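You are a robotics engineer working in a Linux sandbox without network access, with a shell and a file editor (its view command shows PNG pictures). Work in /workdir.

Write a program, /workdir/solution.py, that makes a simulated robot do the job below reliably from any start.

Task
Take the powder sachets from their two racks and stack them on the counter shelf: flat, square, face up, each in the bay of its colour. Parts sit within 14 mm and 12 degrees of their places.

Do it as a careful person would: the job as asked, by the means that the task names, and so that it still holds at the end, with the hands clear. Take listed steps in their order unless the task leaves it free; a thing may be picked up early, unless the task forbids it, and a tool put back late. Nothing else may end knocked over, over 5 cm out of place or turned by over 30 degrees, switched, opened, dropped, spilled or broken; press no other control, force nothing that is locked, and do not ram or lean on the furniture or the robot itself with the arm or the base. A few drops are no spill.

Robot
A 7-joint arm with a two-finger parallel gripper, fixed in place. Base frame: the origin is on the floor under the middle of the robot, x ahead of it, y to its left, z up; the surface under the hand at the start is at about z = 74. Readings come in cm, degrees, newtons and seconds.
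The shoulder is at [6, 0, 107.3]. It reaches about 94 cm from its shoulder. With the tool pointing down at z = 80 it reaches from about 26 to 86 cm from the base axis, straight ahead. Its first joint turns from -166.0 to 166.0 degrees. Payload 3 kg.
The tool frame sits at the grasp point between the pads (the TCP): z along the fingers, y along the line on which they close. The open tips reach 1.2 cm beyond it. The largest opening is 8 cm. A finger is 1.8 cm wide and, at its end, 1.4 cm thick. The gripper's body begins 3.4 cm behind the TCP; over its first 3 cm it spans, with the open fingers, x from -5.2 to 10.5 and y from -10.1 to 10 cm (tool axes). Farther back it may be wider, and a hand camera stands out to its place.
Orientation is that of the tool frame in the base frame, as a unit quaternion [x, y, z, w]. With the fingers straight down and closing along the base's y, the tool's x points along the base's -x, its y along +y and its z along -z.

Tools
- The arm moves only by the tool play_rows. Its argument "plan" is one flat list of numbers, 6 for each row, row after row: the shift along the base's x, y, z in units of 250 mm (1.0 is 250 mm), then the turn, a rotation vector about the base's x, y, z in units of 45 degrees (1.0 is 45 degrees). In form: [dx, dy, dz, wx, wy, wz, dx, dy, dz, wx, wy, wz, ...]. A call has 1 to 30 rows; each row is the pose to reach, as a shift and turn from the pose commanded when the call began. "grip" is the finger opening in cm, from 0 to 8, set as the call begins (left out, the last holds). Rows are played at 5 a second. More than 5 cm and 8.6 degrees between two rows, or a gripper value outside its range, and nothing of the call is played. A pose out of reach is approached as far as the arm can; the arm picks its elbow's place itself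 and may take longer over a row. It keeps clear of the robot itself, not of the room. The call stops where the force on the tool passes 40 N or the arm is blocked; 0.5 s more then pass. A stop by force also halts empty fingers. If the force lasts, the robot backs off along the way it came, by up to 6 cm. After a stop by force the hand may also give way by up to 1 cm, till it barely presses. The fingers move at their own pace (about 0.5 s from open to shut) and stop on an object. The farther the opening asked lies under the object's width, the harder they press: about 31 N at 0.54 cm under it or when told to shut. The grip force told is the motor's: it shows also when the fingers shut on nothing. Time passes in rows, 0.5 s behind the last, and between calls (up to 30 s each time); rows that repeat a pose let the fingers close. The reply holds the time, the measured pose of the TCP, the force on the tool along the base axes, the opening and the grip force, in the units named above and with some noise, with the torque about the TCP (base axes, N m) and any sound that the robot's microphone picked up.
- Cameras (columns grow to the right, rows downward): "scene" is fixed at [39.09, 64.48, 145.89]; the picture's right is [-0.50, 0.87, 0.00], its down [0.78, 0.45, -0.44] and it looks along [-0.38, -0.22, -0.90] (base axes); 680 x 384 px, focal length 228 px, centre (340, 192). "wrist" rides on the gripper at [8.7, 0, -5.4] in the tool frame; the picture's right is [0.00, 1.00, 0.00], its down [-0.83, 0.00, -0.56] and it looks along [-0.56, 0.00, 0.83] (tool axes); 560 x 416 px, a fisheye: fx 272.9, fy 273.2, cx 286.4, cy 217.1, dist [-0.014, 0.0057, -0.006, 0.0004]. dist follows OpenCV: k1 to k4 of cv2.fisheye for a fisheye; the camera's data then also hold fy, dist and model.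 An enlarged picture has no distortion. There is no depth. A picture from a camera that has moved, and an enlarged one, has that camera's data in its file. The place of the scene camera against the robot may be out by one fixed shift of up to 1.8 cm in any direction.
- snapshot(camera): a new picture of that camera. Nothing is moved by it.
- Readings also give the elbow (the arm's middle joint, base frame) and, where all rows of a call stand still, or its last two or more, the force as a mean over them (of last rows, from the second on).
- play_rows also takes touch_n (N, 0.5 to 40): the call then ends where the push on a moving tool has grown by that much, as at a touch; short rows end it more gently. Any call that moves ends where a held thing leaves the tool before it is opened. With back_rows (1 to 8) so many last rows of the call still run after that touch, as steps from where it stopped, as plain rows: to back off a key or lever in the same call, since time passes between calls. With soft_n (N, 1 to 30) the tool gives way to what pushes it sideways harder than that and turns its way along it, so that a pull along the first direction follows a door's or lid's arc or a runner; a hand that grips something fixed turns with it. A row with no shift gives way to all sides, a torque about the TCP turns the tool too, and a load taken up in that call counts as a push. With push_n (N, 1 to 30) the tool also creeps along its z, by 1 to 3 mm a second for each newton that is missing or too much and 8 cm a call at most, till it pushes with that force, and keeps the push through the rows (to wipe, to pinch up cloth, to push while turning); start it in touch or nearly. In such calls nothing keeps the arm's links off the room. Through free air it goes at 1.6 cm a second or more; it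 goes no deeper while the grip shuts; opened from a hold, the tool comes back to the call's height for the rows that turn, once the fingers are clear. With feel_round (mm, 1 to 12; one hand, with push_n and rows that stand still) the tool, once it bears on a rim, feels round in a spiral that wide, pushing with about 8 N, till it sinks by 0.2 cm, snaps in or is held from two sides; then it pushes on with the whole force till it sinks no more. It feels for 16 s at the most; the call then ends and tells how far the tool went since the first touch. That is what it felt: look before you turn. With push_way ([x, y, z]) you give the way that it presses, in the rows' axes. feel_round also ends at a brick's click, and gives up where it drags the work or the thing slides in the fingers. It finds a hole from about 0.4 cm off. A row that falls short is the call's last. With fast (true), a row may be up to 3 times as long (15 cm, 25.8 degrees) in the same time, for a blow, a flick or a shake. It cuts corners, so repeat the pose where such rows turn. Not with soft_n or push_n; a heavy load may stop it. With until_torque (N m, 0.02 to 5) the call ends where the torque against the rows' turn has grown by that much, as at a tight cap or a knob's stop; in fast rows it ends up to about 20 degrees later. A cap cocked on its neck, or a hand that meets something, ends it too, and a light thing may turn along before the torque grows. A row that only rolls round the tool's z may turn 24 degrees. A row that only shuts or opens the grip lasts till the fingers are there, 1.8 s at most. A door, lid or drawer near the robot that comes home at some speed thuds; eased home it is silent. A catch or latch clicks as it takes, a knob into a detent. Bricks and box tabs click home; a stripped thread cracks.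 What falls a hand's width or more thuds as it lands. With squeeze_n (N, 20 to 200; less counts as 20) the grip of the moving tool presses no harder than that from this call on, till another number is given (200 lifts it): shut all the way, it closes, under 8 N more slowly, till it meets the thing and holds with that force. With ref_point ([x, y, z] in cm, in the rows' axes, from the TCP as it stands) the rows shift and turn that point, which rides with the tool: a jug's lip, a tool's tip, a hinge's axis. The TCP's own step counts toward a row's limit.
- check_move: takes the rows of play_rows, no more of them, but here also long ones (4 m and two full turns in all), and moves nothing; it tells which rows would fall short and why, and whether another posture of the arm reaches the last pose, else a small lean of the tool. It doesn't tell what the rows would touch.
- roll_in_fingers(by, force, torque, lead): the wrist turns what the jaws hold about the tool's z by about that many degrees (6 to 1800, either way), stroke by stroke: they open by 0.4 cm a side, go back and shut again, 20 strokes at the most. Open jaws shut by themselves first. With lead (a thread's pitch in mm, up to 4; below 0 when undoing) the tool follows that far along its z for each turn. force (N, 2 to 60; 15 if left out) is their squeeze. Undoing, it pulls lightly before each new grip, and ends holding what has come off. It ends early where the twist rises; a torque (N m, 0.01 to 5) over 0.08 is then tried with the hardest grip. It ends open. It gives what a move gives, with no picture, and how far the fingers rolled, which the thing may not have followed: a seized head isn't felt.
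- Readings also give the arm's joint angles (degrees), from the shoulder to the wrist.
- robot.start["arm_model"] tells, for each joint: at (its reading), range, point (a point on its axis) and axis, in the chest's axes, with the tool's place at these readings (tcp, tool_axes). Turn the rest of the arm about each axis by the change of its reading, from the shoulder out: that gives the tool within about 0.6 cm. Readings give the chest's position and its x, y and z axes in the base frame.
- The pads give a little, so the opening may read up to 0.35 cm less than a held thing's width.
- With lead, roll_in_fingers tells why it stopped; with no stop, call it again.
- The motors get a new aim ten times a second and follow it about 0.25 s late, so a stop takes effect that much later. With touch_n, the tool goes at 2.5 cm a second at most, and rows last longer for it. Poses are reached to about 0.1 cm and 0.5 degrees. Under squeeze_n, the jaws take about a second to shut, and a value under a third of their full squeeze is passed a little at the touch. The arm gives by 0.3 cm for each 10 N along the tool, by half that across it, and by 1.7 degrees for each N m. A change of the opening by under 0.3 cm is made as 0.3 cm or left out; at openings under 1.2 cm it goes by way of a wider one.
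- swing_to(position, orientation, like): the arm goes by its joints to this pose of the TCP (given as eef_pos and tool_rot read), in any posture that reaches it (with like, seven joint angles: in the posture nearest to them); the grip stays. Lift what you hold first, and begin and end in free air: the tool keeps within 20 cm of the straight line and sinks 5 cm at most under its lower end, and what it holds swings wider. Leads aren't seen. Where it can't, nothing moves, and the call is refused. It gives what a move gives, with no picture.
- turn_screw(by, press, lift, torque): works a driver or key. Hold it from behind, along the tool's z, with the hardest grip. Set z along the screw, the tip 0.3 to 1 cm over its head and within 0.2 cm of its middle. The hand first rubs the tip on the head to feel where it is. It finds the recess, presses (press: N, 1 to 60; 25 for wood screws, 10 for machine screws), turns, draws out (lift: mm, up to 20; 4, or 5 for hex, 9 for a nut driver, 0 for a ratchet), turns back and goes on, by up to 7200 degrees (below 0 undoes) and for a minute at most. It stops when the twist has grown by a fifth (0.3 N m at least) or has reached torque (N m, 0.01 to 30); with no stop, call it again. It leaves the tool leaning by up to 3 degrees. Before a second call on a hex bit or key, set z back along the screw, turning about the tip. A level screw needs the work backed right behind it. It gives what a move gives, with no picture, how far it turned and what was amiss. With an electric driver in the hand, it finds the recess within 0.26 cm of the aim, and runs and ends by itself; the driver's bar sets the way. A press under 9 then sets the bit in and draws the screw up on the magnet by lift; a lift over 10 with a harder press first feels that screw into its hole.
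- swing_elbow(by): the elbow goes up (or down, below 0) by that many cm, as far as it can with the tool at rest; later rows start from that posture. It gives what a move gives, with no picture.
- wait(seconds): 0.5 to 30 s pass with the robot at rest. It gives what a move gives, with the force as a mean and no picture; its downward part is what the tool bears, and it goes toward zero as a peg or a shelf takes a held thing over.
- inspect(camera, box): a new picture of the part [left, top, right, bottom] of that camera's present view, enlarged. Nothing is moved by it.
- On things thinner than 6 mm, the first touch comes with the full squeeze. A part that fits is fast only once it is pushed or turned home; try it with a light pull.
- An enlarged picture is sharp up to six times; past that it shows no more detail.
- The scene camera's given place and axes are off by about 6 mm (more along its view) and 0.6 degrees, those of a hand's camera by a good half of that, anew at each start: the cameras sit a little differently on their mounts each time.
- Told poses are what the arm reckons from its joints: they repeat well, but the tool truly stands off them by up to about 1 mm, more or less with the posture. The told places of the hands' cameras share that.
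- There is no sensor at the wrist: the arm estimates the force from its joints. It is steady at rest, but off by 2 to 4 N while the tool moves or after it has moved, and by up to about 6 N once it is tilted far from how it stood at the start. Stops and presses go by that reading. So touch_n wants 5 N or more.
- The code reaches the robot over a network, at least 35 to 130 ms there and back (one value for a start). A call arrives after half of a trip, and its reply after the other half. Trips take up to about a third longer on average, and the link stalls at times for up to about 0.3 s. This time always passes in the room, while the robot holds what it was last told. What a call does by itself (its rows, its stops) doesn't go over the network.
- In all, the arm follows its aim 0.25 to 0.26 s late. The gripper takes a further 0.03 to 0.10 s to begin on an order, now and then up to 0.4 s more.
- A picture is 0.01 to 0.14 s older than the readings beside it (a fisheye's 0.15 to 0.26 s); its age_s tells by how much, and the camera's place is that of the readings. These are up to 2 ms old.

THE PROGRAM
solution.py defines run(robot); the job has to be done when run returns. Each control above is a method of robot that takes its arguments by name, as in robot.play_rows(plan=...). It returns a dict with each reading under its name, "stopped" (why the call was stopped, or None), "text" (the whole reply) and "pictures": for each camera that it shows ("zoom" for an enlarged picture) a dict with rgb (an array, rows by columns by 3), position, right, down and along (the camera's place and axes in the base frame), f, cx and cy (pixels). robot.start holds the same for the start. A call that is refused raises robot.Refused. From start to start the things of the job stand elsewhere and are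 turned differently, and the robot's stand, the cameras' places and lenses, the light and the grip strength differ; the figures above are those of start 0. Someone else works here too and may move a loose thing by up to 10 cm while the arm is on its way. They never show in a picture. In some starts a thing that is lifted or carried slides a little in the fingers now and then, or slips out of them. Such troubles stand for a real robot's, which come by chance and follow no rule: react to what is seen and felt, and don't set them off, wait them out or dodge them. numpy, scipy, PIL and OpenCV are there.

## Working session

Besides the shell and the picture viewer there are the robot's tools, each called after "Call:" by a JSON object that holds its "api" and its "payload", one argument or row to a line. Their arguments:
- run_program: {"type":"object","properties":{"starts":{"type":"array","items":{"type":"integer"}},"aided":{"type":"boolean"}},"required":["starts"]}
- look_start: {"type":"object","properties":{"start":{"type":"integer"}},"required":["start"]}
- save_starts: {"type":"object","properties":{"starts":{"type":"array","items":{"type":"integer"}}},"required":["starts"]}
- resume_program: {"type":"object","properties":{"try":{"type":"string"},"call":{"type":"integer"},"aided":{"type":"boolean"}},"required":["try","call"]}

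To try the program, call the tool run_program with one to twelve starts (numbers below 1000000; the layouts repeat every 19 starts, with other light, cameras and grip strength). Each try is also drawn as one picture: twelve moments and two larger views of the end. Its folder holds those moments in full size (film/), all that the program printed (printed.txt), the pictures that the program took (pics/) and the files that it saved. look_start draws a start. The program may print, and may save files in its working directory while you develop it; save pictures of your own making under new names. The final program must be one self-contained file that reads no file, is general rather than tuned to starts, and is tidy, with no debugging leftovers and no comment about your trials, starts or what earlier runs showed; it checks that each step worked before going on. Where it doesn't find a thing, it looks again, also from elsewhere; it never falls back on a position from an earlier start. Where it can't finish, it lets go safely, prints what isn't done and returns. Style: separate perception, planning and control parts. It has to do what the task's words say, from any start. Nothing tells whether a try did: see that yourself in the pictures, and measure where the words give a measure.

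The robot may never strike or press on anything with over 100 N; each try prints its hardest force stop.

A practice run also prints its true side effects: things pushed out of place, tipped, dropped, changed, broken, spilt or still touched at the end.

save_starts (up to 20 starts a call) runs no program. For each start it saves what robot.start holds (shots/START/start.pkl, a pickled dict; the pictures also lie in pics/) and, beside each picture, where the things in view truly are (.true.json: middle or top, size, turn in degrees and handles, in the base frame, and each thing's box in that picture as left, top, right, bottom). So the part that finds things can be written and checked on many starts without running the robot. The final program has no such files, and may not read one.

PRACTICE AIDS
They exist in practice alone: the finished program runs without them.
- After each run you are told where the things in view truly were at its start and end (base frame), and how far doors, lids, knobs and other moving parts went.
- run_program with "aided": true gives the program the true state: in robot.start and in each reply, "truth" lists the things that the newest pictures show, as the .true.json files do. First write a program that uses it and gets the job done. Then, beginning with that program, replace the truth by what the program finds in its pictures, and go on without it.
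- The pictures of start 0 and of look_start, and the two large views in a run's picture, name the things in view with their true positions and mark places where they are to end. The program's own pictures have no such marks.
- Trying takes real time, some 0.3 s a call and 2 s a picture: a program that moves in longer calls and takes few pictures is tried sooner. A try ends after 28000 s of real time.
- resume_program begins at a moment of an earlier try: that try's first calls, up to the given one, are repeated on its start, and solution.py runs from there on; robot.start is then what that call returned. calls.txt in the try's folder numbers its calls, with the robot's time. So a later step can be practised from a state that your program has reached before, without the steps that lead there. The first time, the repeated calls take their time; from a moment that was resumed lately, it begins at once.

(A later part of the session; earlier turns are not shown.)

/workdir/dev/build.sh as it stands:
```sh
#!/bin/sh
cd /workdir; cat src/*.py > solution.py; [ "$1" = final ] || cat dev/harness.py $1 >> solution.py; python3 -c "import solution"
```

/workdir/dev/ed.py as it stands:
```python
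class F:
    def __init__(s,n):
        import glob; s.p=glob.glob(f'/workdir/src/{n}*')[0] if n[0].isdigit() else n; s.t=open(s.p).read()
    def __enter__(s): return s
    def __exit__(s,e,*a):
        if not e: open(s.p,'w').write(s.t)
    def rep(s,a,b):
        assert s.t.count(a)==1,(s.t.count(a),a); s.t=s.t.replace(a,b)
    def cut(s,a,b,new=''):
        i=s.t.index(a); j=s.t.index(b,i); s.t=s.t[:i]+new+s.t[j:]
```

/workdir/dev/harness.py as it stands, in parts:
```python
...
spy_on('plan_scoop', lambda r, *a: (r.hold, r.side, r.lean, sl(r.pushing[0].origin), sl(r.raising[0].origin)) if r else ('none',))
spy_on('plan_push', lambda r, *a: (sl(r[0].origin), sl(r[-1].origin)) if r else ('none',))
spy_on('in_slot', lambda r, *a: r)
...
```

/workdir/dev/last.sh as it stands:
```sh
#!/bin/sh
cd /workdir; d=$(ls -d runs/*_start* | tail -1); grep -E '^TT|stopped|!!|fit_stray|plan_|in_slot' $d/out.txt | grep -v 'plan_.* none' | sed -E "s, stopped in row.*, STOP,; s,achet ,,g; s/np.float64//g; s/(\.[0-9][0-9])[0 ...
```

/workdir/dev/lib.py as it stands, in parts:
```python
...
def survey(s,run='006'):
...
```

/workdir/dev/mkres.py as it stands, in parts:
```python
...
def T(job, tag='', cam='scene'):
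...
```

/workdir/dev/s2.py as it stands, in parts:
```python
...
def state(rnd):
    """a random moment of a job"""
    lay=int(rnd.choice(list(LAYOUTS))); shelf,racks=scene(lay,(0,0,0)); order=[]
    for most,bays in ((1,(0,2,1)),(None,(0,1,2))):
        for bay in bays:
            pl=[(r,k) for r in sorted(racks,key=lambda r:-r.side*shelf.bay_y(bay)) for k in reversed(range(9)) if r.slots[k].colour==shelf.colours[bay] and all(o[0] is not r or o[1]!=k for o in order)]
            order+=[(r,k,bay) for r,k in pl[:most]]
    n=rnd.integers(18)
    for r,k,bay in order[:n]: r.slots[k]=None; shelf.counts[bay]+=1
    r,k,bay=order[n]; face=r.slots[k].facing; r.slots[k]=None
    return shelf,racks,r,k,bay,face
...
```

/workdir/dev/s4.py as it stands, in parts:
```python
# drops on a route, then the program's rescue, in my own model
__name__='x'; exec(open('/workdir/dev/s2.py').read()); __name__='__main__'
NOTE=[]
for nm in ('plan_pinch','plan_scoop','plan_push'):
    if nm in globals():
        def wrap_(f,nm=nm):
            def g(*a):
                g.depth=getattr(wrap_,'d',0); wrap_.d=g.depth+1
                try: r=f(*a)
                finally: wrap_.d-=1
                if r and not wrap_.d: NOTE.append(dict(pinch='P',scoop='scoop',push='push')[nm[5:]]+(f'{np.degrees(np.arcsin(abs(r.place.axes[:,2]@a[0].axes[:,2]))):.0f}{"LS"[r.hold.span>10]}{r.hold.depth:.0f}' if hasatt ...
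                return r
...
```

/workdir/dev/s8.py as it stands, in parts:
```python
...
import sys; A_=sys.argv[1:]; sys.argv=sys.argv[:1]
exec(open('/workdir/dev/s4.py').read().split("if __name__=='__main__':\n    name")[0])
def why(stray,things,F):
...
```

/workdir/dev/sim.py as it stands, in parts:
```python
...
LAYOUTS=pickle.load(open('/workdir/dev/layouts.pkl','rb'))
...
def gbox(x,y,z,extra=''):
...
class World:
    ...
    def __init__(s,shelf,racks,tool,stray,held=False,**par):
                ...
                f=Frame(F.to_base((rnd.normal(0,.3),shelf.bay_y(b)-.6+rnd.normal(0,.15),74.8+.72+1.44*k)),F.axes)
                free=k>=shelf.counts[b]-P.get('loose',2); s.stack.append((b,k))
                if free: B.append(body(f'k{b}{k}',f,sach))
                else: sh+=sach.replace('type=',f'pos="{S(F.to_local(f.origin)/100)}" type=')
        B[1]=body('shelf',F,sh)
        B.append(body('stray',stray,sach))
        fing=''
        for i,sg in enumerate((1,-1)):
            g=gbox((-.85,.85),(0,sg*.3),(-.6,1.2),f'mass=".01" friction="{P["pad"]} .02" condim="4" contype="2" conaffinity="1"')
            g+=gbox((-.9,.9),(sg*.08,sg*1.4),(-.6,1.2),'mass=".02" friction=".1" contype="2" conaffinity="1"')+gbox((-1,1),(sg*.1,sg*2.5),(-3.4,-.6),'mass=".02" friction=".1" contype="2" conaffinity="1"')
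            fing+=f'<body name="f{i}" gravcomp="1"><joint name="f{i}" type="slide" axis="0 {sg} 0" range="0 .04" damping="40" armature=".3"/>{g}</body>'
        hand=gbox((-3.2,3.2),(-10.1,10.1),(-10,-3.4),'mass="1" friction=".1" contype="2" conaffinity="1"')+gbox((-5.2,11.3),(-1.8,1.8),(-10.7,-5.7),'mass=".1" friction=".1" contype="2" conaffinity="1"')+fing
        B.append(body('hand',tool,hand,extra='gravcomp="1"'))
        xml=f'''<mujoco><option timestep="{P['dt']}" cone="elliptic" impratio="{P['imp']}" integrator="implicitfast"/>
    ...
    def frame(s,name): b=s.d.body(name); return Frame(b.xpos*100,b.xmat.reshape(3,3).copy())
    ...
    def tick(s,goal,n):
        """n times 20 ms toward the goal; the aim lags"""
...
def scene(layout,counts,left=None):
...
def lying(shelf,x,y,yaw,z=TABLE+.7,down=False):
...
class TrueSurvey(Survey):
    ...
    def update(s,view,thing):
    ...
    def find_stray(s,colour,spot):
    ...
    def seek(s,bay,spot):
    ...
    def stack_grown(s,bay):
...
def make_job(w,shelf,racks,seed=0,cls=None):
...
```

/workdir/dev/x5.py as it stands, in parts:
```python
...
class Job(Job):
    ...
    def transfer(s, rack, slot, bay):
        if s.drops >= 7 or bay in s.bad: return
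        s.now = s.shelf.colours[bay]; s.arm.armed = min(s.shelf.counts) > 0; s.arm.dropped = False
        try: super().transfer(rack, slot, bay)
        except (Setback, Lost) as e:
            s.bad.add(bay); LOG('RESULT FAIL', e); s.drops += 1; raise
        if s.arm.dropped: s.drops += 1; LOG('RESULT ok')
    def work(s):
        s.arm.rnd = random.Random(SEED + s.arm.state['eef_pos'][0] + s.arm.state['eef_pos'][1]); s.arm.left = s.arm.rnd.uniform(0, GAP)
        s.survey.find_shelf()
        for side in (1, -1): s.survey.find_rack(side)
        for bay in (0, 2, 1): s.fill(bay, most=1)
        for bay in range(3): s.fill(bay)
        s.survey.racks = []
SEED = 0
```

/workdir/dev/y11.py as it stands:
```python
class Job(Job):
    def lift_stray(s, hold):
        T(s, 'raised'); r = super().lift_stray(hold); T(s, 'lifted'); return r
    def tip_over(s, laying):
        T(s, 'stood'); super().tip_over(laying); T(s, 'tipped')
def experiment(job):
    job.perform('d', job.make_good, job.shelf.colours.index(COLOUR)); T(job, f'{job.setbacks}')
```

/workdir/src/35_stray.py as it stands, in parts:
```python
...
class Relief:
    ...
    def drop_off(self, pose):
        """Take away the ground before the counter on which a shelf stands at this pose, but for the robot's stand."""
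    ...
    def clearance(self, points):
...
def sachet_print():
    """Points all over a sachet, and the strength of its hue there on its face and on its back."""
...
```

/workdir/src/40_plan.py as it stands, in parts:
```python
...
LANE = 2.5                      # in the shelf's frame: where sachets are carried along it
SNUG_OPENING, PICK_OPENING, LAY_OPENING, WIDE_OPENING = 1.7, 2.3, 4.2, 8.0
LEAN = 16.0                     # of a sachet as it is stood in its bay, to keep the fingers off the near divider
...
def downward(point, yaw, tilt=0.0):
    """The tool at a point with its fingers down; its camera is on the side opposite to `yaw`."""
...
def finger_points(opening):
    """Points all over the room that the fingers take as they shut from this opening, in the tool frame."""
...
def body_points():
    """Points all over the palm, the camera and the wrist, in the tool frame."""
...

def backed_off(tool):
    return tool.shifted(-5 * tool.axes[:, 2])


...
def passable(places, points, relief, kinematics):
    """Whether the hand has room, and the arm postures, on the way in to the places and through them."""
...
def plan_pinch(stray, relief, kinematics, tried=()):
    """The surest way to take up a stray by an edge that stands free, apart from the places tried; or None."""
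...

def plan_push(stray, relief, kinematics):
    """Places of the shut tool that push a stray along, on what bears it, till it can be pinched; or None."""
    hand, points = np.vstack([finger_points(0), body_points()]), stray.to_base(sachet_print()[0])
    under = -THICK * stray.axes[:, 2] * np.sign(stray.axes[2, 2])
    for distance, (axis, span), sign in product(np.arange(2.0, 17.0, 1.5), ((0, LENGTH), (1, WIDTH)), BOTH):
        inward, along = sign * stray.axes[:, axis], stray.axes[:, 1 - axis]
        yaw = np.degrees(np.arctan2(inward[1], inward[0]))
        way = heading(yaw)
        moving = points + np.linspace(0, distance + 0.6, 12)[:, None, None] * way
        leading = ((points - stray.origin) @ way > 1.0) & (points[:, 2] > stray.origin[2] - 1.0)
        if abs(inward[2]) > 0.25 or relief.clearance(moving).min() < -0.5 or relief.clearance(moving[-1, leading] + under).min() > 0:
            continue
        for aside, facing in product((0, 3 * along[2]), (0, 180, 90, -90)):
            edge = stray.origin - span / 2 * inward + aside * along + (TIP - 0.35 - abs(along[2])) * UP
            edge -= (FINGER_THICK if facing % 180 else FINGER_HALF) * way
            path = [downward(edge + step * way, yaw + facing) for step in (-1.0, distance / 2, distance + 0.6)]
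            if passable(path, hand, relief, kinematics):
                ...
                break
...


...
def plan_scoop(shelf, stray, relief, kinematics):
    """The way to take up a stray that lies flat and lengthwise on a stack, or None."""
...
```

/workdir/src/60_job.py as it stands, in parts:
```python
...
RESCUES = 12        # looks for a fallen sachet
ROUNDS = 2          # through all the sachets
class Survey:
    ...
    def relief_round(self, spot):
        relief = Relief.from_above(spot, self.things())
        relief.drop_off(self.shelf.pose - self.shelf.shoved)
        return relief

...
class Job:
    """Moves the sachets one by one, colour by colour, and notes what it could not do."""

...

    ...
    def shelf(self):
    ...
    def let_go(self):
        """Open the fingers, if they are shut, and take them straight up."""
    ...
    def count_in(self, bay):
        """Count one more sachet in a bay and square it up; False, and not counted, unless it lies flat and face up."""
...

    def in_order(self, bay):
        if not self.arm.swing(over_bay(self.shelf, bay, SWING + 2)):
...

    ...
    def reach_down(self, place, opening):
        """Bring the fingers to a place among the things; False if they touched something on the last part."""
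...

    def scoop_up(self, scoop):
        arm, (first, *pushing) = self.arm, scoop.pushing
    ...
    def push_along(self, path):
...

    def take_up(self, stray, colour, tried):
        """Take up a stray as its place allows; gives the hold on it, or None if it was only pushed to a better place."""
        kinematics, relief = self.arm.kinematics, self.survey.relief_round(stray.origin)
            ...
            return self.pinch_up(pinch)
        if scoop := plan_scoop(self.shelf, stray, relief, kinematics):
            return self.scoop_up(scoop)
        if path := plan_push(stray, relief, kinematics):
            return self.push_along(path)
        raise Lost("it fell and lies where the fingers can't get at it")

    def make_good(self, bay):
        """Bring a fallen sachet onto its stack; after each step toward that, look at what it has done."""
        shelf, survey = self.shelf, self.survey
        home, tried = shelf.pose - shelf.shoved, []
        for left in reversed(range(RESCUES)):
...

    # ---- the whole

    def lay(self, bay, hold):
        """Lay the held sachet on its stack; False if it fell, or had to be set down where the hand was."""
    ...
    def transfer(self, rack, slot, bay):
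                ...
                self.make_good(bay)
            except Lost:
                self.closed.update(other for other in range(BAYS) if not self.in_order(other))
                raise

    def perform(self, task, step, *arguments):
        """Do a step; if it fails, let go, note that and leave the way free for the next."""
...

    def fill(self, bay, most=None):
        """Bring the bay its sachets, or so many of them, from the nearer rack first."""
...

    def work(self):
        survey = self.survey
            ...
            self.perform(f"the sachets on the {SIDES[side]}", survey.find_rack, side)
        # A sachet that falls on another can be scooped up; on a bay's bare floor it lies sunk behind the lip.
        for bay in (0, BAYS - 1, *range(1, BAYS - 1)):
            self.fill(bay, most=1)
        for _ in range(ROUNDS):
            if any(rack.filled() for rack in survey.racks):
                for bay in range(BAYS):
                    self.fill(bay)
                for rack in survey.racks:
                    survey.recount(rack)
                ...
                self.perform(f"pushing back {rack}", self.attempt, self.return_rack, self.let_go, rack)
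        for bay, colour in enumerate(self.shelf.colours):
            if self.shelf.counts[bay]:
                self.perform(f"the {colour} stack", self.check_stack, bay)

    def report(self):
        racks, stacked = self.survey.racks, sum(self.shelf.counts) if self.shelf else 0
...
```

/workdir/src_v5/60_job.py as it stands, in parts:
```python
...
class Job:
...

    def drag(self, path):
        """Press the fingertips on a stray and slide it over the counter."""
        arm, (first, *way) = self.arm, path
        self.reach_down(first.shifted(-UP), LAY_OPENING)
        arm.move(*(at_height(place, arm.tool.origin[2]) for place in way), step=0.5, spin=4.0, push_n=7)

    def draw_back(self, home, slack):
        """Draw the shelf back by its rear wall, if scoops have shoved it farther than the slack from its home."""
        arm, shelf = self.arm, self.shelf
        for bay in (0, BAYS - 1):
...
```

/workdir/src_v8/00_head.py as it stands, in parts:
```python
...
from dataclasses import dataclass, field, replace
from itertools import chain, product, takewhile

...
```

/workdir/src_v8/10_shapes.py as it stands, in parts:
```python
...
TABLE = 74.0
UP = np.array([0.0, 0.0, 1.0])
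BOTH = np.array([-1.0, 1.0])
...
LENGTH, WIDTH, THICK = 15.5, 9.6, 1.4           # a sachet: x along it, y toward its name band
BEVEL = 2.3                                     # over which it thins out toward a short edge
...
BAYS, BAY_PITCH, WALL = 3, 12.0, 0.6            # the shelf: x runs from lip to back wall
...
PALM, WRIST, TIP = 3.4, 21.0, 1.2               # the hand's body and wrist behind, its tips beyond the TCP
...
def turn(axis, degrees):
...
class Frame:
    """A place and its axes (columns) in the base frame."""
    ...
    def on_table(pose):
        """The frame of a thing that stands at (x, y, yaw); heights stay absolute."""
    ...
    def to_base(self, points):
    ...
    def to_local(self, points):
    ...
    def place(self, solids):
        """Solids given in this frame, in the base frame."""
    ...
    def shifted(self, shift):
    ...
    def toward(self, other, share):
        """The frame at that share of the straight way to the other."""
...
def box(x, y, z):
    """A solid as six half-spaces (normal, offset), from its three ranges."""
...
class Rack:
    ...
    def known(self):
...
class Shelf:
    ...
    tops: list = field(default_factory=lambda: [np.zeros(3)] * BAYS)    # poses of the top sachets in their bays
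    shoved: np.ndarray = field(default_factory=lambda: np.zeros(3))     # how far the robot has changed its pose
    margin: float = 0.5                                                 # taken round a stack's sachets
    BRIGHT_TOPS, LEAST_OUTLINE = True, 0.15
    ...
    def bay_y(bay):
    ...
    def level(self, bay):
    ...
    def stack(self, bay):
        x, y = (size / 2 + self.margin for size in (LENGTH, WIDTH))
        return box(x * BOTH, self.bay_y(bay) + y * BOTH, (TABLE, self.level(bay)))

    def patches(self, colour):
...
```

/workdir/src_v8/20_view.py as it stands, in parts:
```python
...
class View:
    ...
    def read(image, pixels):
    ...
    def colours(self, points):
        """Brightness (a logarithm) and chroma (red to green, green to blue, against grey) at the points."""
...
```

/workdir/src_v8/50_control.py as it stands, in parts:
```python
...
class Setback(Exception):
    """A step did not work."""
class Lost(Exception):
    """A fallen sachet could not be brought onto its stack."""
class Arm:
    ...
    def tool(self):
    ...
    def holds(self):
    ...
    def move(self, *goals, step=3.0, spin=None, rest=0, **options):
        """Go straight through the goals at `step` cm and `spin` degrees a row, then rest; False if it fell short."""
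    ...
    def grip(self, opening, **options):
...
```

```bash
cd /workdir; cp -r src src_v9; python3 - <<'E'
exec(open('dev/ed.py').read())
with F('10') as f:
    f.rep('''    shoved: np.ndarray = field(default_factory=lambda: np.zeros(3))     # how far the robot has changed its pose
''','')
    f.rep('''        return box(x * BOTH, self.bay_y(bay) + y * BOTH, (TABLE, self.level(bay)))
''','''        normal = np.array([THICK / 2, 0, BEVEL]) / np.hypot(THICK / 2, BEVEL)
        offset = normal @ (LENGTH / 2 - BEVEL + self.margin, 0, self.level(bay))
        bevels = [np.append(normal * (side, 1, 1), offset) for side in BOTH]
        return np.vstack([box(x * BOTH, self.bay_y(bay) + y * BOTH, (TABLE, self.level(bay))), *bevels])
''')
with F('40') as f:
    i=f.t.index("def plan_push(stray, relief, kinematics):")
    f.t=f.t[:i]+'''def borne(stray, relief):
    """Whether a stray rests on something all round its middle."""
    points = stray.to_base(sachet_print()[0])
    props = np.float32(points[relief.clearance(points) < THICK / 2 + 0.6, :2])
    return len(props) > 2 and cv2.pointPolygonTest(cv2.convexHull(props), tuple(stray.origin[:2]), True) > 0.5


def overhangs(stray, relief):
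    """Whether there is room for a finger under a part of a stray's rim."""
    points = sachet_print()[0]
    rim = points[(np.abs(points[:, :2]) > (LENGTH / 2 - 2, WIDTH / 2 - 2)).any(1)]
    return (relief.clearance(stray.to_base(rim)) > 3.3).sum() >= 16


def drags(stray, relief):
    """Frames to which a stray can be slid over what bears it, so that it overhangs; the nearest first."""
    points = sachet_print()[0]
    least = np.minimum(relief.clearance(stray.to_base(points)).min(), 0) - 0.3
    moves = product(np.arange(1.5, 21.0, 1.5), np.arange(0, 360, 22.5), (0, -12, 12, -25, 25, -45, 45))
    for distance, bearing, twist in sorted(moves, key=lambda move: move[0] + abs(move[2]) / 8):
        way = turn(UP, bearing) @ stray.axes[:, 0] * (1, 1, 0)
        goal = Frame(stray.origin + distance * way / np.linalg.norm(way), turn(UP, twist) @ stray.axes)
        if abs(twist) < 5 * distance and overhangs(goal, relief) and borne(goal, relief):
            passed = [stray.toward(goal, share) for share in np.linspace(0, 1, int(distance) + 2)]
            if all(relief.clearance(frame.to_base(points)).min() > least for frame in passed):
                yield goal


def plan_drag(stray, relief, kinematics):
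    """Places of the tool that drag a flat stray by its top to where it can be pinched; or None."""
    hand = np.vstack([finger_points(DRAG_OPENING), body_points()])
    inward = np.diag([1.0, -1.0, -1.0]) if stray.axes[2, 2] > 0 else np.eye(3)
    presses = [Frame(np.array([x, 0, 0]) - (THICK / 2 + TIP) * inward[:, 2], turn(UP, facing) @ inward)
               for x in (0, -1.8, 1.8) for facing in (90, -90, 0, 180)]
    for goal in islice(drags(stray, relief), 60 if abs(stray.axes[2, 2]) > 0.9 else 0):
        passed = [stray.toward(goal, share) for share in (0, 0.5, 1)]
        paths = ([Frame(frame.to_base(press.origin), frame.axes @ press.axes) for frame in passed] for press in presses)
        path = next((path for path in paths if passable(path, hand, relief, kinematics)), None)
        if path and plan_pinch(goal, relief, kinematics):
            return path
    return None
'''
    f.rep("SNUG_OPENING, PICK_OPENING, LAY_OPENING, WIDE_OPENING = 1.7, 2.3, 4.2, 8.0","SNUG_OPENING, PICK_OPENING, DRAG_OPENING, LAY_OPENING, WIDE_OPENING = 1.7, 2.3, 3.5, 4.2, 8.0")
    f.rep('''def backed_off(tool):
    return tool.shifted(-5 * tool.axes[:, 2])''','''def backed_off(tool, distance=5.0):
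    return tool.shifted(-distance * tool.axes[:, 2])''')
with F('00') as f: f.rep("chain, product","chain, islice, product")
with F('60') as f:
    f.rep("relief.drop_off(self.shelf.pose - self.shelf.shoved)","relief.drop_off(self.shelf.pose)")
    f.cut("    def scoop_up(self, scoop):","    def take_up(",'''    def drag(self, path):
        """Press the fingertips lightly on a flat stray, and take it along."""
        arm, first = self.arm, path[0]
        if self.reach_down(backed_off(first, 1.0), DRAG_OPENING) and arm.move(backed_off(first, -0.9), step=0.1, touch_n=5):
            raise Setback("the fingertips did not come down on it")
        error = arm.tool.origin - first.origin
        arm.move(*(place.shifted(error) for place in path[1:]), step=0.3, spin=1.5, push_n=5)

''')
    f.rep('''        if scoop := plan_scoop(self.shelf, stray, relief, kinematics):
            return self.scoop_up(scoop)
        if path := plan_push(stray, relief, kinematics):
            return self.push_along(path)
''','''        if path := plan_drag(stray, relief, kinematics):
            return self.drag(path)
''')
    f.rep("if it was only pushed to a better place","if it was only dragged to a better place")
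    f.cut("        shelf, survey = self.shelf, self.survey\n        home, tried","    # ---- the whole",'''        tried = []
        for left in reversed(range(RESCUES)):
            self.let_go()
            spot = self.arm.tool.origin
            if self.survey.stack_grown(bay) and self.count_in(bay):
                return
            if not left:
                raise Lost("it fell and could not be taken up again")
            with suppress(Setback):
                if hold := self.take_up(self.survey.seek(bay, spot), self.shelf.colours[bay], tried):
                    self.lay(bay, hold)

''')
E
sed -i "/spy_on('plan_scoop'/d; /spy_on('plan_draw_back'/d; s/spy_on('plan_push'/spy_on('plan_drag'/" dev/harness.py; dev/build.sh; sed -n 58,140p dev/sim.py | cut -c1-250
```

```text
        if held:
            s.m.opt.gravity[2]=0; s.tick(tool,8); s.m.opt.gravity[2]=-9.81
        s.tick(tool,5); s.start=dict(START,**s.reading())
    def frame(s,name): b=s.d.body(name); return Frame(b.xpos*100,b.xmat.reshape(3,3).copy())
    def pose(s,name='shelf'):
        f=s.frame(name); return np.array([*f.origin[:2],np.degrees(np.arctan2(f.axes[1,0],f.axes[0,0]))])
    def tick(s,goal,n):
        """n times 20 ms toward the goal; the aim lags"""
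        c0=s.cmd; d=s.d; rv=np.radians(c0.turn_to(goal)); R0=Rotation.from_matrix(c0.axes); ns=int(round(.02/s.P['dt']))
        ap=s.aim.origin/100; aq=quat(s.aim.axes); e=np.zeros(3); q0=quat(c0.axes); loc=c0.axes.T@rv
        for k in range(n):
            p=(c0.origin+(goal.origin-c0.origin)*(k+1)/n)/100; q=q0.copy(); mujoco.mju_quatIntegrate(q,loc,(k+1)/n)
            if s.drop_at is not None and d.time>=s.drop_at: s.slipping=d.time+.35; s.drop_at=None
            want=1.8 if d.time<getattr(s,'slipping',-1) else s.want
            s.open+=np.clip(want-s.open,-.32,.32); d.ctrl[:]=s.open/200
            for j in range(2):
                ap=ap+(p-ap)*.06; mujoco.mju_subQuat(e,q,aq); mujoco.mju_quatIntegrate(aq,e,.06)
                s.force=5000*(d.xpos[s.hb]-ap); mujoco.mju_subQuat(e,aq,d.xquat[s.hb])
                d.qfrc_applied[s.hv]=(*-s.force,*(34*e)); mujoco.mj_step(s.m,d,ns//2)
        s.cmd=goal; s.aim=Frame(ap*100,Rotation.from_quat(np.roll(aq,-1)).as_matrix())
        s.force=s.force+300*d.qvel[s.hv][:3]; s.peak=max(s.peak,np.linalg.norm(s.force))
        if s.watch: s.watch(s)
    def reading(s,stopped=None):
        t=s.frame('hand'); q=KIN.posture(t) if not s.P.get('nokin') else None
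        if q is not None: s.q=q
        return {'eef_pos':t.origin,'tool_rot':Rotation.from_matrix(t.axes).as_quat(),'finger_gap':max(0,s.d.qpos[s.fq].sum()*100),'grip_force':abs(s.d.actuator_force[0]),'force':s.force,'stopped':stopped,'joint angles':s.q}
    def gripped(s): return s.want==0 and s.d.qpos[s.fq].sum()*100>.3 and s.open<.1
    def play_rows(s,plan,grip=None,touch_n=None,fast=False,squeeze_n=None,**kw):
        if squeeze_n: s.m.actuator_forcerange[:]=np.array([-1,1])*min(35,squeeze_n*1.1)
        if grip is not None: s.want=grip
        c0=s.cmd; stop=None; held=s.gripped() and abs(s.d.actuator_force[0])>8; s.n+=1
        for row in np.reshape(plan,(-1,6)):
            goal=Frame(c0.origin+25*row[:3],turn(row[3:],45)@c0.axes); a=s.cmd
            parts=max(2,int(np.linalg.norm(goal.origin-a.origin)/.25+.999)) if touch_n else 2
            for k in range(parts):
                s.tick(a.toward(goal,(k+1)/parts),5)
                if np.linalg.norm(s.force)>(touch_n or 40): stop='force'
                if held and s.d.qpos[s.fq].sum()*100<.2: stop='left'
                if stop: break
            if stop: break
        if stop=='force': s.tick(s.cmd,3); s.cmd=s.aim=s.frame('hand')
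        s.tick(s.cmd,30)
        return s.reading(stop)
    def swing_to(s,position,orientation,like):
        goal=Frame(np.array(position),Rotation.from_quat(orientation).as_matrix())
        if s.gripped(): s.tick(goal,150); s.tick(goal,30)
        else:
            a=s.m.jnt_qposadr[s.m.body('hand').jntadr[0]]; s.d.qpos[a:a+7]=(*goal.origin/100,*quat(goal.axes)); s.d.qvel[s.hv]=0; s.cmd=s.aim=goal; mujoco.mj_forward(s.m,s.d); s.tick(goal,3)
        return s.reading()
    def local(s,name='stray'):
        sh=Shelf(s.pose()); f=s.frame(name); c,yaw,slope=in_shelf(sh,f); return c,yaw,slope,int(np.sign(f.axes[2,2]))
    def say(s,name='stray'):
        c,yaw,slope,up=s.local(name); return f'{c.round(1)} y{yaw:.0f} s{slope:.0f} {"up" if up>0 else "dn"}'
def scene(layout,counts,left=None):
    L=LAYOUTS[layout]; shelf=Shelf(np.array(L['shelf']['pose']),L['shelf']['colours'],list(counts))
    racks=[Rack(np.array(x['pose']),1-2*i,[Sachet(*y) for y in x['slots']]) for i,x in enumerate(L['racks'])]
    return shelf,racks
def lying(shelf,x,y,yaw,z=TABLE+.7,down=False):
    F=Frame.on_table(shelf.pose); return Frame(F.to_base((x,y,z)),F.axes@turn(UP,yaw)@turn((1,0,0),180*down))
class TrueSurvey(Survey):
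    """the survey, told from the model with some noise"""
    def __init__(s,arm,w,shelf,racks,rnd): s.arm,s.w,s.shelf,s.racks,s.rnd=arm,w,shelf,racks,rnd; s.err=rnd.normal(0,(.06,.06,.1))
    def update(s,view,thing):
        if thing is s.shelf: thing.pose=s.w.pose()+s.err
        return True
    def confirm(s,thing):
        b=thing.pose; s.update(None,thing)
        if apart(b,thing.pose): raise Setback('moved')
    def approach(s,thing,place): s.arm.swing(place); s.confirm(thing)
    def find_stray(s,colour,spot):
        s.update(None,s.shelf); f=s.w.frame('stray')
        if f.origin[2]<70: return None
        return Frame(f.origin+s.rnd.normal(0,(.2,.2,.2)),turn(s.rnd.normal(0,2.,3),1)@f.axes)
    def seek(s,bay,spot):
        r=s.find_stray(0,0)
        if r is None: raise Lost('gone')
        return r
    def stack_grown(s,bay):
        s.update(None,s.shelf)
        c,yaw,slope,up=s.w.local(); return up>0 and slope<8 and abs(yaw)<15 and abs(c[0])<3 and abs(c[1]-s.shelf.bay_y(bay))<2 and abs(c[2]-s.shelf.level(bay)-.6)<1
def make_job(w,shelf,racks,seed=0,cls=None):
    job=(cls or Job)(w); job.arm.look=lambda:None; job.survey=TrueSurvey(job.arm,w,shelf,racks,np.random.default_rng(seed)); job.in_order=job.count_in=lambda b:True; job.take=lambda r,k:(_ for _ in ()).throw(Lost('in slot: fine'))
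    return job
```

```bash
cd /workdir; python3 - <<'E'
exec(open('dev/ed.py').read())
with F('60') as f:
    f.rep('''        if self.reach_down(backed_off(first, 1.0), DRAG_OPENING) and arm.move(backed_off(first, -0.9), step=0.1, touch_n=5):
            raise Setback("the fingertips did not come down on it")
        error = arm.tool.origin - first.origin
''','''        near = self.reach_down(backed_off(first, 1.0), DRAG_OPENING)
        touched = not near or not arm.move(backed_off(first, -0.9), step=0.1, touch_n=5)
        error = arm.tool.origin - first.origin
        if not touched or np.linalg.norm(error) > 1.5:
            raise Setback("the fingertips did not come down on it")
''')
with F('dev/y11.py') as f:
    f.rep("    def tip_over(s","    def drag(s, path):\n        super().drag(path); T(s, 'dragged')\n    def tip_over(s")
E
(cat dev/y11.py; echo "COLOUR='purple'") > /tmp/b.py; python3 dev/mkres.py 056_start3 253 /tmp/b.py
```

```text
(no output)
```

Call:
{"api": "resume_program", "payload": {
  "try": "056_start3",
  "call": 253,
  "aided": true
}}

```text
start 3: the program ran to its end; ended at 742 s after 111 calls; force stops 0; side effects: none; picture: runs/063_start3/film.png
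truly, at the start (base frame, cm): washing powder sachet middle [4.7, 50.7, 79.3], turned 135.0 degrees; washing powder sachet middle [6.4, 53.7, 79.3], turned 135.0 degrees; washing powder sachet middle [8.2, 56.7, 79.3], turned 135.0 degrees; washing powder sachet middle [9.9, 59.8, 79.3], turned 135.0 degrees; washing powder sachet middle [11.7, 62.8, 79.3], turned 135.0 degrees; washing powder sachet middle [13.4, 65.9, 79.3], turned 135.0 degrees; washing powder sachet middle [15.1, 68.9, 79.3], turned 135.0 degrees; washing powder sachet middle [16.9, 71.9, 79.3], turned 135.0 degrees; washing powder sachet middle [18.6, 75.0, 79.3], turned 135.0 degrees; washing powder sachet middle [48.8, 3.2, 79.3], turned 135.0 degrees; washing powder sachet middle [51.1, 5.8, 79.3], turned 135.0 degrees; washing powder sachet middle [53.4, 8.4, 79.3], turned 135.0 degrees; washing powder sachet middle [55.7, 11.0, 79.3], turned 135.0 degrees; washing powder sachet middle [58.1, 13.6, 79.3], turned 135.0 degrees; washing powder sachet middle [60.4, 16.2, 79.3], turned 135.0 degrees; washing powder sachet middle [62.7, 18.8, 79.3], turned 135.0 degrees
truly, at the end (base frame, cm): washing powder sachet middle [25.2, 47.9, 78.4], turned -52.0 degrees; washing powder sachet middle [6.4, 53.6, 79.3], turned 59.0 degrees; washing powder sachet middle [8.1, 56.7, 79.3], turned 26.0 degrees; washing powder sachet middle [34.0, 38.8, 77.0], turned 136.0 degrees; washing powder sachet middle [26.0, 47.7, 77.0], turned -44.0 degrees; washing powder sachet middle [13.4, 65.8, 79.3], turned 59.0 degrees; washing powder sachet middle [16.8, 71.8, 79.3], turned 59.0 degrees; washing powder sachet middle [33.6, 39.3, 75.5], turned -43.0 degrees; washing powder sachet middle [49.2, 3.8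, 79.3], turned 73.0 degrees; washing powder sachet middle [51.7, 6.2, 79.3], turned 73.0 degrees; washing powder sachet middle [54.1, 8.7, 79.3], turned 73.0 degrees; washing powder sachet middle [56.6, 11.2, 79.3], turned 73.0 degrees; washing powder sachet middle [59.0, 13.7, 79.3], turned 73.0 degrees; washing powder sachet middle [61.5, 16.2, 79.3], turned 73.0 degrees; washing powder sachet middle [42.7, 30.6, 75.5], turned -45.0 degrees; washing powder sachet middle [66.3, 21.3, 79.3], turned 73.0 degrees
```

```bash
cd /workdir; dev/last.sh 150
```

```text
fit 4 0.90 [-16.57 -1.16 75.45] 22.71 7.49 down
fit 8 2.30 [-16.52 -1.24 75.43] 23.06 7.77 down
plan_pinch ((1.0), span=9.6, depth=1.2, offset=(-6.55), doubt=1.0) 6.4 11.11 z [ 0.37 -0.64 -0.67] [-23.7 2.1 74.5]
plan_drag [-15.1 -0.6 77.5] [-15.2 2.4 77.5]
 #288 play_ 563.1 [23.25, 28.28, 77.9] F [1.9, 0.0, -2.2] g 3.51 0.0 q [83, 18, -36, 164, -57, -12, -51] STOP
TT dragged [-15.1 2.4 77.8] F [-0.3 -2.8 4.8] [-16.84 1.45 75.6 ] y22 t170 [73.4, 77.8] | [-13.72 -36.28 79.3 ] y-82 t90 [74.5, 84.1] | [-10.18 -36.24
fit 4 1.31 [-17.02 1.46 75.46] 22.1 7.99 down
plan_pinch ((1.0), span=9.6, depth=2.0, offset=(-6.55), doubt=1.0) 7.2 10.71 z [ 0.35 -0.68 -0.64] [-23.3 2.5 74.3]
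plan_drag [-15.6 2.2 77.5] [-15. 3.6 77.5]
 #314 play_ 627.4 [20.91, 29.99, 77.74] F [-0.9, -0.9, 0.7] g 3.51 0.0 q [45, 15, 5, 157, -89, 4, -18] STOP
TT dragged [-15.2 3.6 77.8] F [-4.3 -1.8 4.7] [-16.8 2.53 75.7 ] y22 t170 [73.4, 77.9] | [-13.77 -36.26 79.3 ] y-82 t90 [74.5, 84.1] | [-10.23 -36.22 
fit 4 1.28 [-17.2 2.47 75.42] 20.88 7.42 down
plan_pinch ((1.0), span=9.6, depth=2.0, offset=(-6.55), doubt=1.0) 7.2 10.63 z [ 0.34 -0.67 -0.66] [-24. 2.3 74.3]
TT raised [-24. 2.3 74.2] F [ 1.6 -1.3 -1. ] [-17.17 2.44 75.5 ] y22 t170 [73.3, 77.7] | [-13.77 -36.27 79.3 ] y-83 t90 [74.5, 84.1] | [-10.31 -36.3 7
TT lifted [-23.1 2.7 98.9] F [ 0.9 0.8 -3.2] [-16.63 4.71 96.5 ] y106 t90 [91.3, 101.7] | [-13.77 -36.27 79.3 ] y-83 t90 [74.5, 84.1] | [-10.31 -36.3 
TT stood [ 6.5 -1.9 83.7] F [ 0.3 0.1 -2. ] [-0.21 -2.43 81.4 ] y-12 t74 [76.1, 86.6] | [-14.02 -36.02 79.3 ] y-84 t90 [74.5, 84.1] | [-10.56 -36.07 7
TT tipped [ 6.5 1.4 82.4] F [ 0.3 2.9 -0.5] [-14.02 -36.02 79.3 ] y-62 t90 [74.5, 84.1] | [-10.56 -36.07 79.3 ] y-62 t90 [74.5, 84.1]
TT {} [ 0. -0.2 101.5] F [ 1. 1.1 -0.7] [-13.78 -36.27 79.3 ] y-61 t90 [74.5, 84.1] | [-10.31 -36.3 79.3 ] y-61 t90 [74.5, 84.1]
```

```bash
cd /workdir; python3 - <<'E'
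exec(open('dev/ed.py').read())
with F('40') as f:
    f.rep("tuple(stray.origin[:2]), True) > 0.5","tuple(stray.origin[:2]), True) > 1.2")
with F('60') as f:
    f.cut("    def fill(self, bay, most=None):","    def work(self):",'''    def empty_racks(self):
        """Bring the sachets to their bays, the shortest ways first: one that falls on a stack is then easy to get at."""
        shelf = self.shelf
        ways = [(rack, slot, shelf.colours.index(rack.slots[slot].colour))
                for rack in self.survey.racks for slot in reversed(rack.known())]
        for rack, slot, bay in sorted(ways, key=lambda way: -way[0].side * shelf.bay_y(way[2])):
            if bay not in self.closed:
                self.perform(f"the {shelf.colours[bay]} sachet from slot {slot + 1} of {rack}", self.transfer, rack, slot, bay)

''')
    f.cut("        # A sachet that falls on another can be","        for _ in range(ROUNDS):","")
    f.rep('''                for bay in range(BAYS):
                    self.fill(bay)
''','''                self.empty_racks()
''')
    f.rep('''    """Moves the sachets one by one, colour by colour, and notes''','''    """Moves the sachets one by one, and notes''')
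    f.rep('''            except Lost:
                self.closed.update(other for other in range(BAYS) if not self.in_order(other))
                raise
''','''            except Lost:
                self.closed.update(other for other in range(BAYS) if not self.in_order(other))
                raise
            self.check_stacks()
''')
    f.rep('''        for bay, colour in enumerate(self.shelf.colours):
            if self.shelf.counts[bay]:
                self.perform(f"the {colour} stack", self.check_stack, bay)

    def report''','''        self.check_stacks()

    def report''')
    f.rep('''    def in_order(self, bay):''','''    def check_stacks(self):
        for bay, colour in enumerate(self.shelf.colours):
            if self.shelf.counts[bay]:
                self.perform(f"the {colour} stack", self.check_stack, bay)

    def in_order(self, bay):''')
with F('dev/sim.py') as f:
    f.rep("squeeze_n=None,**kw):","squeeze_n=None,push_n=None,**kw):")
    f.rep("c0=s.cmd; stop=None;","c0=s.cmd; stop=None; creep=0;")
    f.rep("            goal=Frame(c0.origin+25*row[:3],turn(row[3:],45)@c0.axes); a=s.cmd\n","            if push_n: creep+=np.clip(.02*(push_n+s.force@s.cmd.axes[:,2]),-.3,.3)\n            goal=Frame(c0.origin+25*row[:3]+creep*c0.axes[:,2],turn(row[3:],45)@c0.axes); a=s.cmd\n")
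    f.rep("gbox((-.85,.85),(0,sg*.3),(-.6,1.2),","gbox((-.85,.85),(0,sg*.3),(-.6,1.26),")
with F('dev/s2.py') as f:
    f.cut("    for most,bays in","    n=rnd.integers(18)","    order=sorted([(r,k,shelf.colours.index(r.slots[k].colour)) for r in racks for k in reversed(range(9))],key=lambda w:-w[0].side*shelf.bay_y(w[2]))\n")
with F('dev/s4.py') as f:
    f.rep("('plan_pinch','plan_scoop','plan_push')","('plan_pinch','plan_drag')"); f.rep("scoop='scoop',push='push'","drag='drag'")
with F('dev/x5.py') as f:
    f.cut("        for bay in (0, 2, 1): s.fill","        s.survey.racks = []","        s.empty_racks()\n")
    f.rep("s.arm.armed = min(s.shelf.counts) > 0","s.arm.armed = True")
E
dev/build.sh; sed -n 15,24p dev/sim.py | cut -c1-260; export OMP_NUM_THREADS=1 OPENBLAS_NUM_THREADS=1; nproc; time timeout 570 python3 dev/s4.py R "range(60)"
```

```text
    def __init__(s,shelf,racks,tool,stray,held=False,**par):
        P=s.P=dict(PAR,**par); s.shelf0=shelf; F=Frame.on_table(shelf.pose)
        v=[(a*7.75,b*4.8,c*P['seam']) for a in BOTH for b in BOTH for c in BOTH]+[(a*5.8,b*3.4,c*.72) for a in BOTH for b in BOTH for c in BOTH]
        s.verts=np.array(v)
        dv=[(x,y,z) for y in (-.3,.3) for x,z in ((-8.6,74.8),(-8.6,76.5),(1.7,84.3),(8.6,84.3),(8.6,74.8))]
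        sach=f'<geom type="mesh" mesh="s" mass="{P["mass"]}" friction="{P["mu"]}" rgba=".9 .5 .1 1"/>'
        w=f'friction="{P["wood"]}"'; m=lambda k:f'mass="{k}" {w}'
        sh=gbox((-9.2,9.2),(-18.3,18.3),(74,74.8),m(P["heavy"]*.5))+gbox((-9.2,-8.6),(-18.3,18.3),(74.8,76.5),m(P["heavy"]*.04))+gbox((8.6,9.2),(-18.3,18.3),(74.8,85),m(P["heavy"]*.22))
        sh+=''.join(f'<geom type="mesh" mesh="d" pos="0 {y/100} 0" {m(P['heavy']*.06)}/>' for y in (-18,-6,6,18))
        B=[body('table',F,gbox((P['edge'],60),(-150,55),(70,74),f'friction="{P["top"]}"'),False),body('shelf',F,sh)]
1
R lost time 0.877 of 2.94 peak 34 cpu 10.2 | bayflat 12/17 counter 1/2 floor 0/1 racktop 2/5 steep 21/30 tilted 5/5
real	5m12.112s
user	10m15.276s
sys	0m0.535s
```

```bash
cd /workdir; grep PAR dev/sim.py | head -2 | cut -c1-200; grep FAIL /tmp/s4.txt | sed -E 's/ +/ /g' | cut -c1-210; echo; grep "^ok" /tmp/s4.txt | grep -E "bayflat|racktop" | sed -E 's/ +/ /g; s/-> .* F/F/' | cut -c1-150
```

```text
PAR=dict(top=.3,mu=.28,pad=.65,mass=.07,heavy=.35,imp=10,tc=.004,edge=-22.,seam=.23,wood=.05,dt=.002,zeta=1)
        P=s.P=dict(PAR,**par); s.shelf0=shelf; F=Frame.on_table(shelf.pose)
FAIL 2 bayflat k[3, 0, 1] b2 [ 0.4 -11.5 77. ] y0 s0 dn -> [ 0.4 -11.5 77. ] y0 s0 dn F0 !an't_get_at_it
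FAIL 33 bayflat k[3, 1, 3] b1 [ 0.3 -0.4 77. ] y-3 s0 dn -> [ 0.3 -0.4 77. ] y-3 s0 dn F0 !an't_get_at_it
FAIL 45 bayflat k[3, 4, 3] b1 [ -0.9 -12.3 79.9] y6 s0 dn -> [-18.9 -14.2 74.7] y-1 s0 dn F17 drag P55S1 !miss drag P55L2 !miss drag P55S1 !miss drag P62S1 !miss P62S1 !miss P55L2 !met P55L1 !met !taken_up_agai
FAIL 47 bayflat k[3, 6, 4] b2 [-1. 12.2 79.9] y0 s0 up -> [-19.3 -11.2 74.7] y79 s0 up F20 drag P62S1 !miss drag drag P45L2 laid P62S1 laid drag drag drag P45S2 !met drag !taken_up_again
FAIL 50 bayflat k[3, 6, 5] b2 [-0.7 2.2 84.4] y-18 s5 up -> [-3.5 1. 84.2] y-1 s0 up F26 P55L1 !miss drag drag drag drag drag P55S1 !miss drag drag drag drag !taken_up_again
FAIL 36 counter k[3, 0, 0] b2 [-20.3 -14.8 74.7] y-7 s0 up -> [-20.3 -14.8 74.7] y-7 s0 up F0 !an't_get_at_it
FAIL 38 floor k[3, 2, 3] b1 [-31.3 -1.9 0.7] y-6 s0 dn -> [-31.3 -1.9 0.7] y-6 s0 dn F0 !gone
FAIL 0 racktop k[3, 5, 3] b1 [ 9.6 -29.3 80.2] y-70 s0 dn -> [ 6.9 -30.2 80.2] y-70 s0 dn F7 drag !an't_get_at_it
FAIL 26 racktop k[3, 2, 3] b1 [ 0.3 32.9 81.4] y80 s21 dn -> [ 0.3 32.9 81.4] y80 s21 dn F0 !an't_get_at_it
FAIL 46 racktop k[4, 6, 6] b0 [ 0.4 -24.5 80.2] y-2 s0 dn -> [ 0.4 -24.5 80.2] y-2 s0 dn F0 !an't_get_at_it
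FAIL 1 steep k[3, 3, 3] b1 [ 1.6 -32. 79.3] y77 s90 dn -> [ 1.6 -32. 79.3] y77 s90 dn F0 !in_slot:_fine
FAIL 11 steep k[2, 0, 0] b0 [-2.2 22.6 77.6] y-6 s45 up -> [-13.2 13.2 76.2] y-3 s14 dn F15 P30L2 fell drag !an't_get_at_it
FAIL 20 steep k[3, 0, 2] b2 [ 3.2 -32. 79.3] y-85 s90 up -> [ 3.2 -32. 79.3] y-85 s90 up F0 !in_slot:_fine
FAIL 22 steep k[3, 0, 3] b1 [16. 30.5 79.3] y-89 s86 up -> [16. 30.5 79.3] y-89 s86 up F0 !in_slot:_fine
FAIL 23 steep k[3, 6, 3] b2 [ 5.3 30. 79.3] y-81 s90 up -> [ 5.3 30. 79.3] y-81 s90 up F0 !in_slot:_fine
FAIL 24 steep k[3, 0, 2] b2 [ 1.9 -21.4 78. ] y-1 s54 dn -> [ 1.9 -21.4 78. ] y-1 s54 dn F13 P22L0 !met !an't_get_at_it
FAIL 27 steep k[3, 6, 3] b2 [ 5.1 30.7 79.3] y-81 s90 up -> [ 5.1 30.7 79.3] y-81 s90 up F0 !in_slot:_fine
FAIL 39 steep k[3, 3, 3] b1 [ 4.9 -27.1 79.3] y-87 s88 up -> [ 4.9 -27.1 79.3] y-87 s88 up F0 !in_slot:_fine
FAIL 51 steep k[4, 6, 6] b0 [ 0.8 -20.8 78.3] y-3 s62 up -> [ 0.8 -20.8 78.3] y-3 s62 up F0 !an't_get_at_it

ok 3 bayflat k[1, 0, 0] b0 [-0.1 12.4 77. ] y2 s0 up F0 
ok 5 bayflat k[3, 6, 5] b2 [ 2. 5.8 85. ] y2 s5 up F32 P62L2 !miss P45L1 laid
ok 7 bayflat k[3, 5, 3] b1 [ -0.8 -12.4 79.8] y3 s0 dn F29 drag P62S1 !miss drag drag P62S1 !miss P62L1 laid
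ok 10 bayflat k[5, 6, 6] b0 [ 2.3 4.5 85. ] y4 s8 dn F22 P62L1 laid
ok 13 bayflat k[3, 6, 6] b0 [ 0.7 0.2 84.7] y11 s5 dn F31 drag P45L1 fell P55L2 laid
ok 14 bayflat k[3, 6, 5] b2 [ 2.2 -5.4 85.1] y-1 s8 up F30 P62L1 laid
ok 29 bayflat k[0, 0, 0] b0 [-0.5 12.4 75.5] y-0 s0 up F0 
ok 31 bayflat k[4, 6, 6] b0 [ 2.3 4. 85. ] y2 s8 dn F32 P62L1 !miss P55S1 !miss drag P55S1 !miss P62S1 laid
ok 42 bayflat k[3, 6, 4] b2 [ -0.2 -11.5 81.3] y-7 s0 up F0 
ok 48 bayflat k[3, 0, 3] b1 [-0. 12.4 79.9] y1 s0 up F18 drag P45S1 !miss drag drag P45S2 fell P45S2 laid
ok 56 bayflat k[3, 6, 4] b2 [ -2.8 -11.5 81.3] y-7 s0 dn F22 P62S1 !miss drag drag P55S2 !miss P45S2 laid
ok 57 bayflat k[3, 6, 3] b2 [ 0.5 -12.3 79.9] y4 s0 up F0 
ok 52 racktop k[3, 5, 3] b1 [ 0.6 -24.8 82.6] y-32 s20 up F13 P30S2 laid
ok 55 racktop k[3, 6, 5] b2 [-2.3 25.2 80.2] y16 s0 up F23 P62S1 laid
```

```bash
cd /workdir; cat > dev/s9.py <<'E'
# slanted pinch of an overhanging short edge: variants of the lift
exec(open('/workdir/dev/sim.py').read())
from multiprocessing import Pool
def arc(p,stray,tool,deg,lean=0,deeper=0):
    n=stray.axes[:,2]*np.sign(stray.axes[2,2]); k=0 if p.hold.span>10 else 1; out=stray.axes[:,k]*np.sign(stray.axes[:,k]@(p.place.origin-stray.origin))
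    ax=np.cross(out,n); piv=stray.origin-out*p.hold.span/2; edge=stray.origin+out*p.hold.span/2
    e=piv+turn(ax,deg)@(edge-piv); R=turn(ax,-lean)
    return Frame(e+R@(tool.origin-edge+deeper*tool.axes[:,2]),R@tool.axes)
def one(a):
    var,seed=a; rnd=np.random.default_rng(seed); c=int(rnd.choice([2,3,3,4,5])); shelf,racks=scene(int(rnd.choice(list(LAYOUTS))),(3,c,3)); F=Frame.on_table(shelf.pose)
    w=World(shelf,racks,downward((35,15,110),30),lying(shelf,rnd.uniform(-4.8,-3.8),rnd.uniform(-.6,.6),rnd.normal(0,3),shelf.level(1)+.75),loose=2,mu=rnd.uniform(.25,.35),seed=seed)
    job=make_job(w,shelf,racks,seed); arm=job.arm; w.tick(w.cmd,20); stray=job.survey.find_stray(0,0); p=plan_pinch(stray,job.survey.relief_round(stray.origin),KIN)
    if not p: return None
    rise=np.degrees(np.arcsin(abs(p.place.axes[:,2]@stray.axes[:,2])))
    if not job.reach_down(p.place,p.opening): return None
    T=p.place; A=lambda *a,**k:arc(p,stray,T,*a,**k); kind,*v=var
    if kind=='A': arm.grip(0,squeeze_n=20)
    if kind=='B': arm.grip(0,squeeze_n=20); arm.move(*[A(d) for d in np.linspace(0,rise,6)[1:]],step=.6)
    if kind=='C': arm.move(*[A(d,lean=v[1]*min(d,18)) for d in np.linspace(0,rise-18*v[1],8)[1:]],step=v[0],grip=0,squeeze_n=20)
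    if kind=='D':
        slant=(p.hold.depth+TIP)*np.tan(np.radians(rise)); up=T.axes[:,1]*np.sign(T.axes[2,1]); T=T.shifted((p.opening-slant)/2*up)
        arm.move(T,*[A(d,lean=v[1]*d,deeper=v[2]*d/v[0]) for d in np.linspace(0,v[0],5)[1:]],step=.5)
        left=rise-v[0]*(1+v[1]); T1=A(v[0],lean=v[1]*v[0],deeper=v[2]); up=T1.axes[:,1]*np.sign(T1.axes[2,1])
        arm.grip(0,squeeze_n=20)
    arm.rise(101,step=.6); arm.grip(0,squeeze_n=200)
    l=w.frame('hand').to_local(w.frame('stray').origin); return rise,(p.hold.span/2-l[2]) if arm.holds() else -9,p.hold.depth,p.hold.span,w.peak
if __name__=='__main__':
  with Pool(2) as pool:
    for var in eval(sys.argv[1]):
        R=np.array([r for r in pool.map(one,[(var,s) for s in range(int(sys.argv[2]))]) if r]); ok=R[:,1]>-5
        print(var,f'{ok.sum()}/{len(R)}','depth',np.percentile(R[ok,1],(10,50,90)).round(1) if ok.any() else '','peak',R[:,4].max().round(),'by rise',{int(r):f"{ok[np.rint(R[:,0])==r].sum()}/{(np.rint(R[:,0])==r).sum()}" for r in set(np.rint(R[:,0]))},flush=True)
E
export OMP_NUM_THREADS=1 OPENBLAS_NUM_THREADS=1; time timeout 570 python3 dev/s9.py "[('A',),('B',),('C',.6,0),('C',1.2,0),('C',.8,1),('D',12,1,0),('D',12,1,.8),('D',20,0,.5)]" 24
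```

```text
('A',) 8/20 depth [0.6 2.5 4.3] peak 17.0 by rise {45: '1/1', 62: '3/12', 55: '4/7'}
('B',) 8/20 depth [0.7 2.4 4.2] peak 17.0 by rise {45: '1/1', 62: '3/12', 55: '4/7'}
('C', 0.6, 0) 12/20 depth [-0.9  1.3  4.1] peak 21.0 by rise {45: '1/1', 62: '5/12', 55: '6/7'}
('C', 1.2, 0) 19/20 depth [-0.8  0.   3.8] peak 28.0 by rise {45: '1/1', 62: '11/12', 55: '7/7'}
('C', 0.8, 1) 17/20 depth [-0.7  0.4  3.9] peak 16.0 by rise {45: '1/1', 62: '9/12', 55: '7/7'}
('D', 12, 1, 0) 10/20 depth [-0.5  0.1  1.8] peak 10.0 by rise {45: '1/1', 62: '2/12', 55: '7/7'}
('D', 12, 1, 0.8) 15/20 depth [-0.7 -0.1  2.9] peak 10.0 by rise {45: '1/1', 62: '7/12', 55: '7/7'}
('D', 20, 0, 0.5) 4/20 depth [1.7 2.4 2.9] peak 10.0 by rise {45: '0/1', 62: '1/12', 55: '3/7'}
real	7m34.954s
user	14m10.202s
sys	0m2.058s
```

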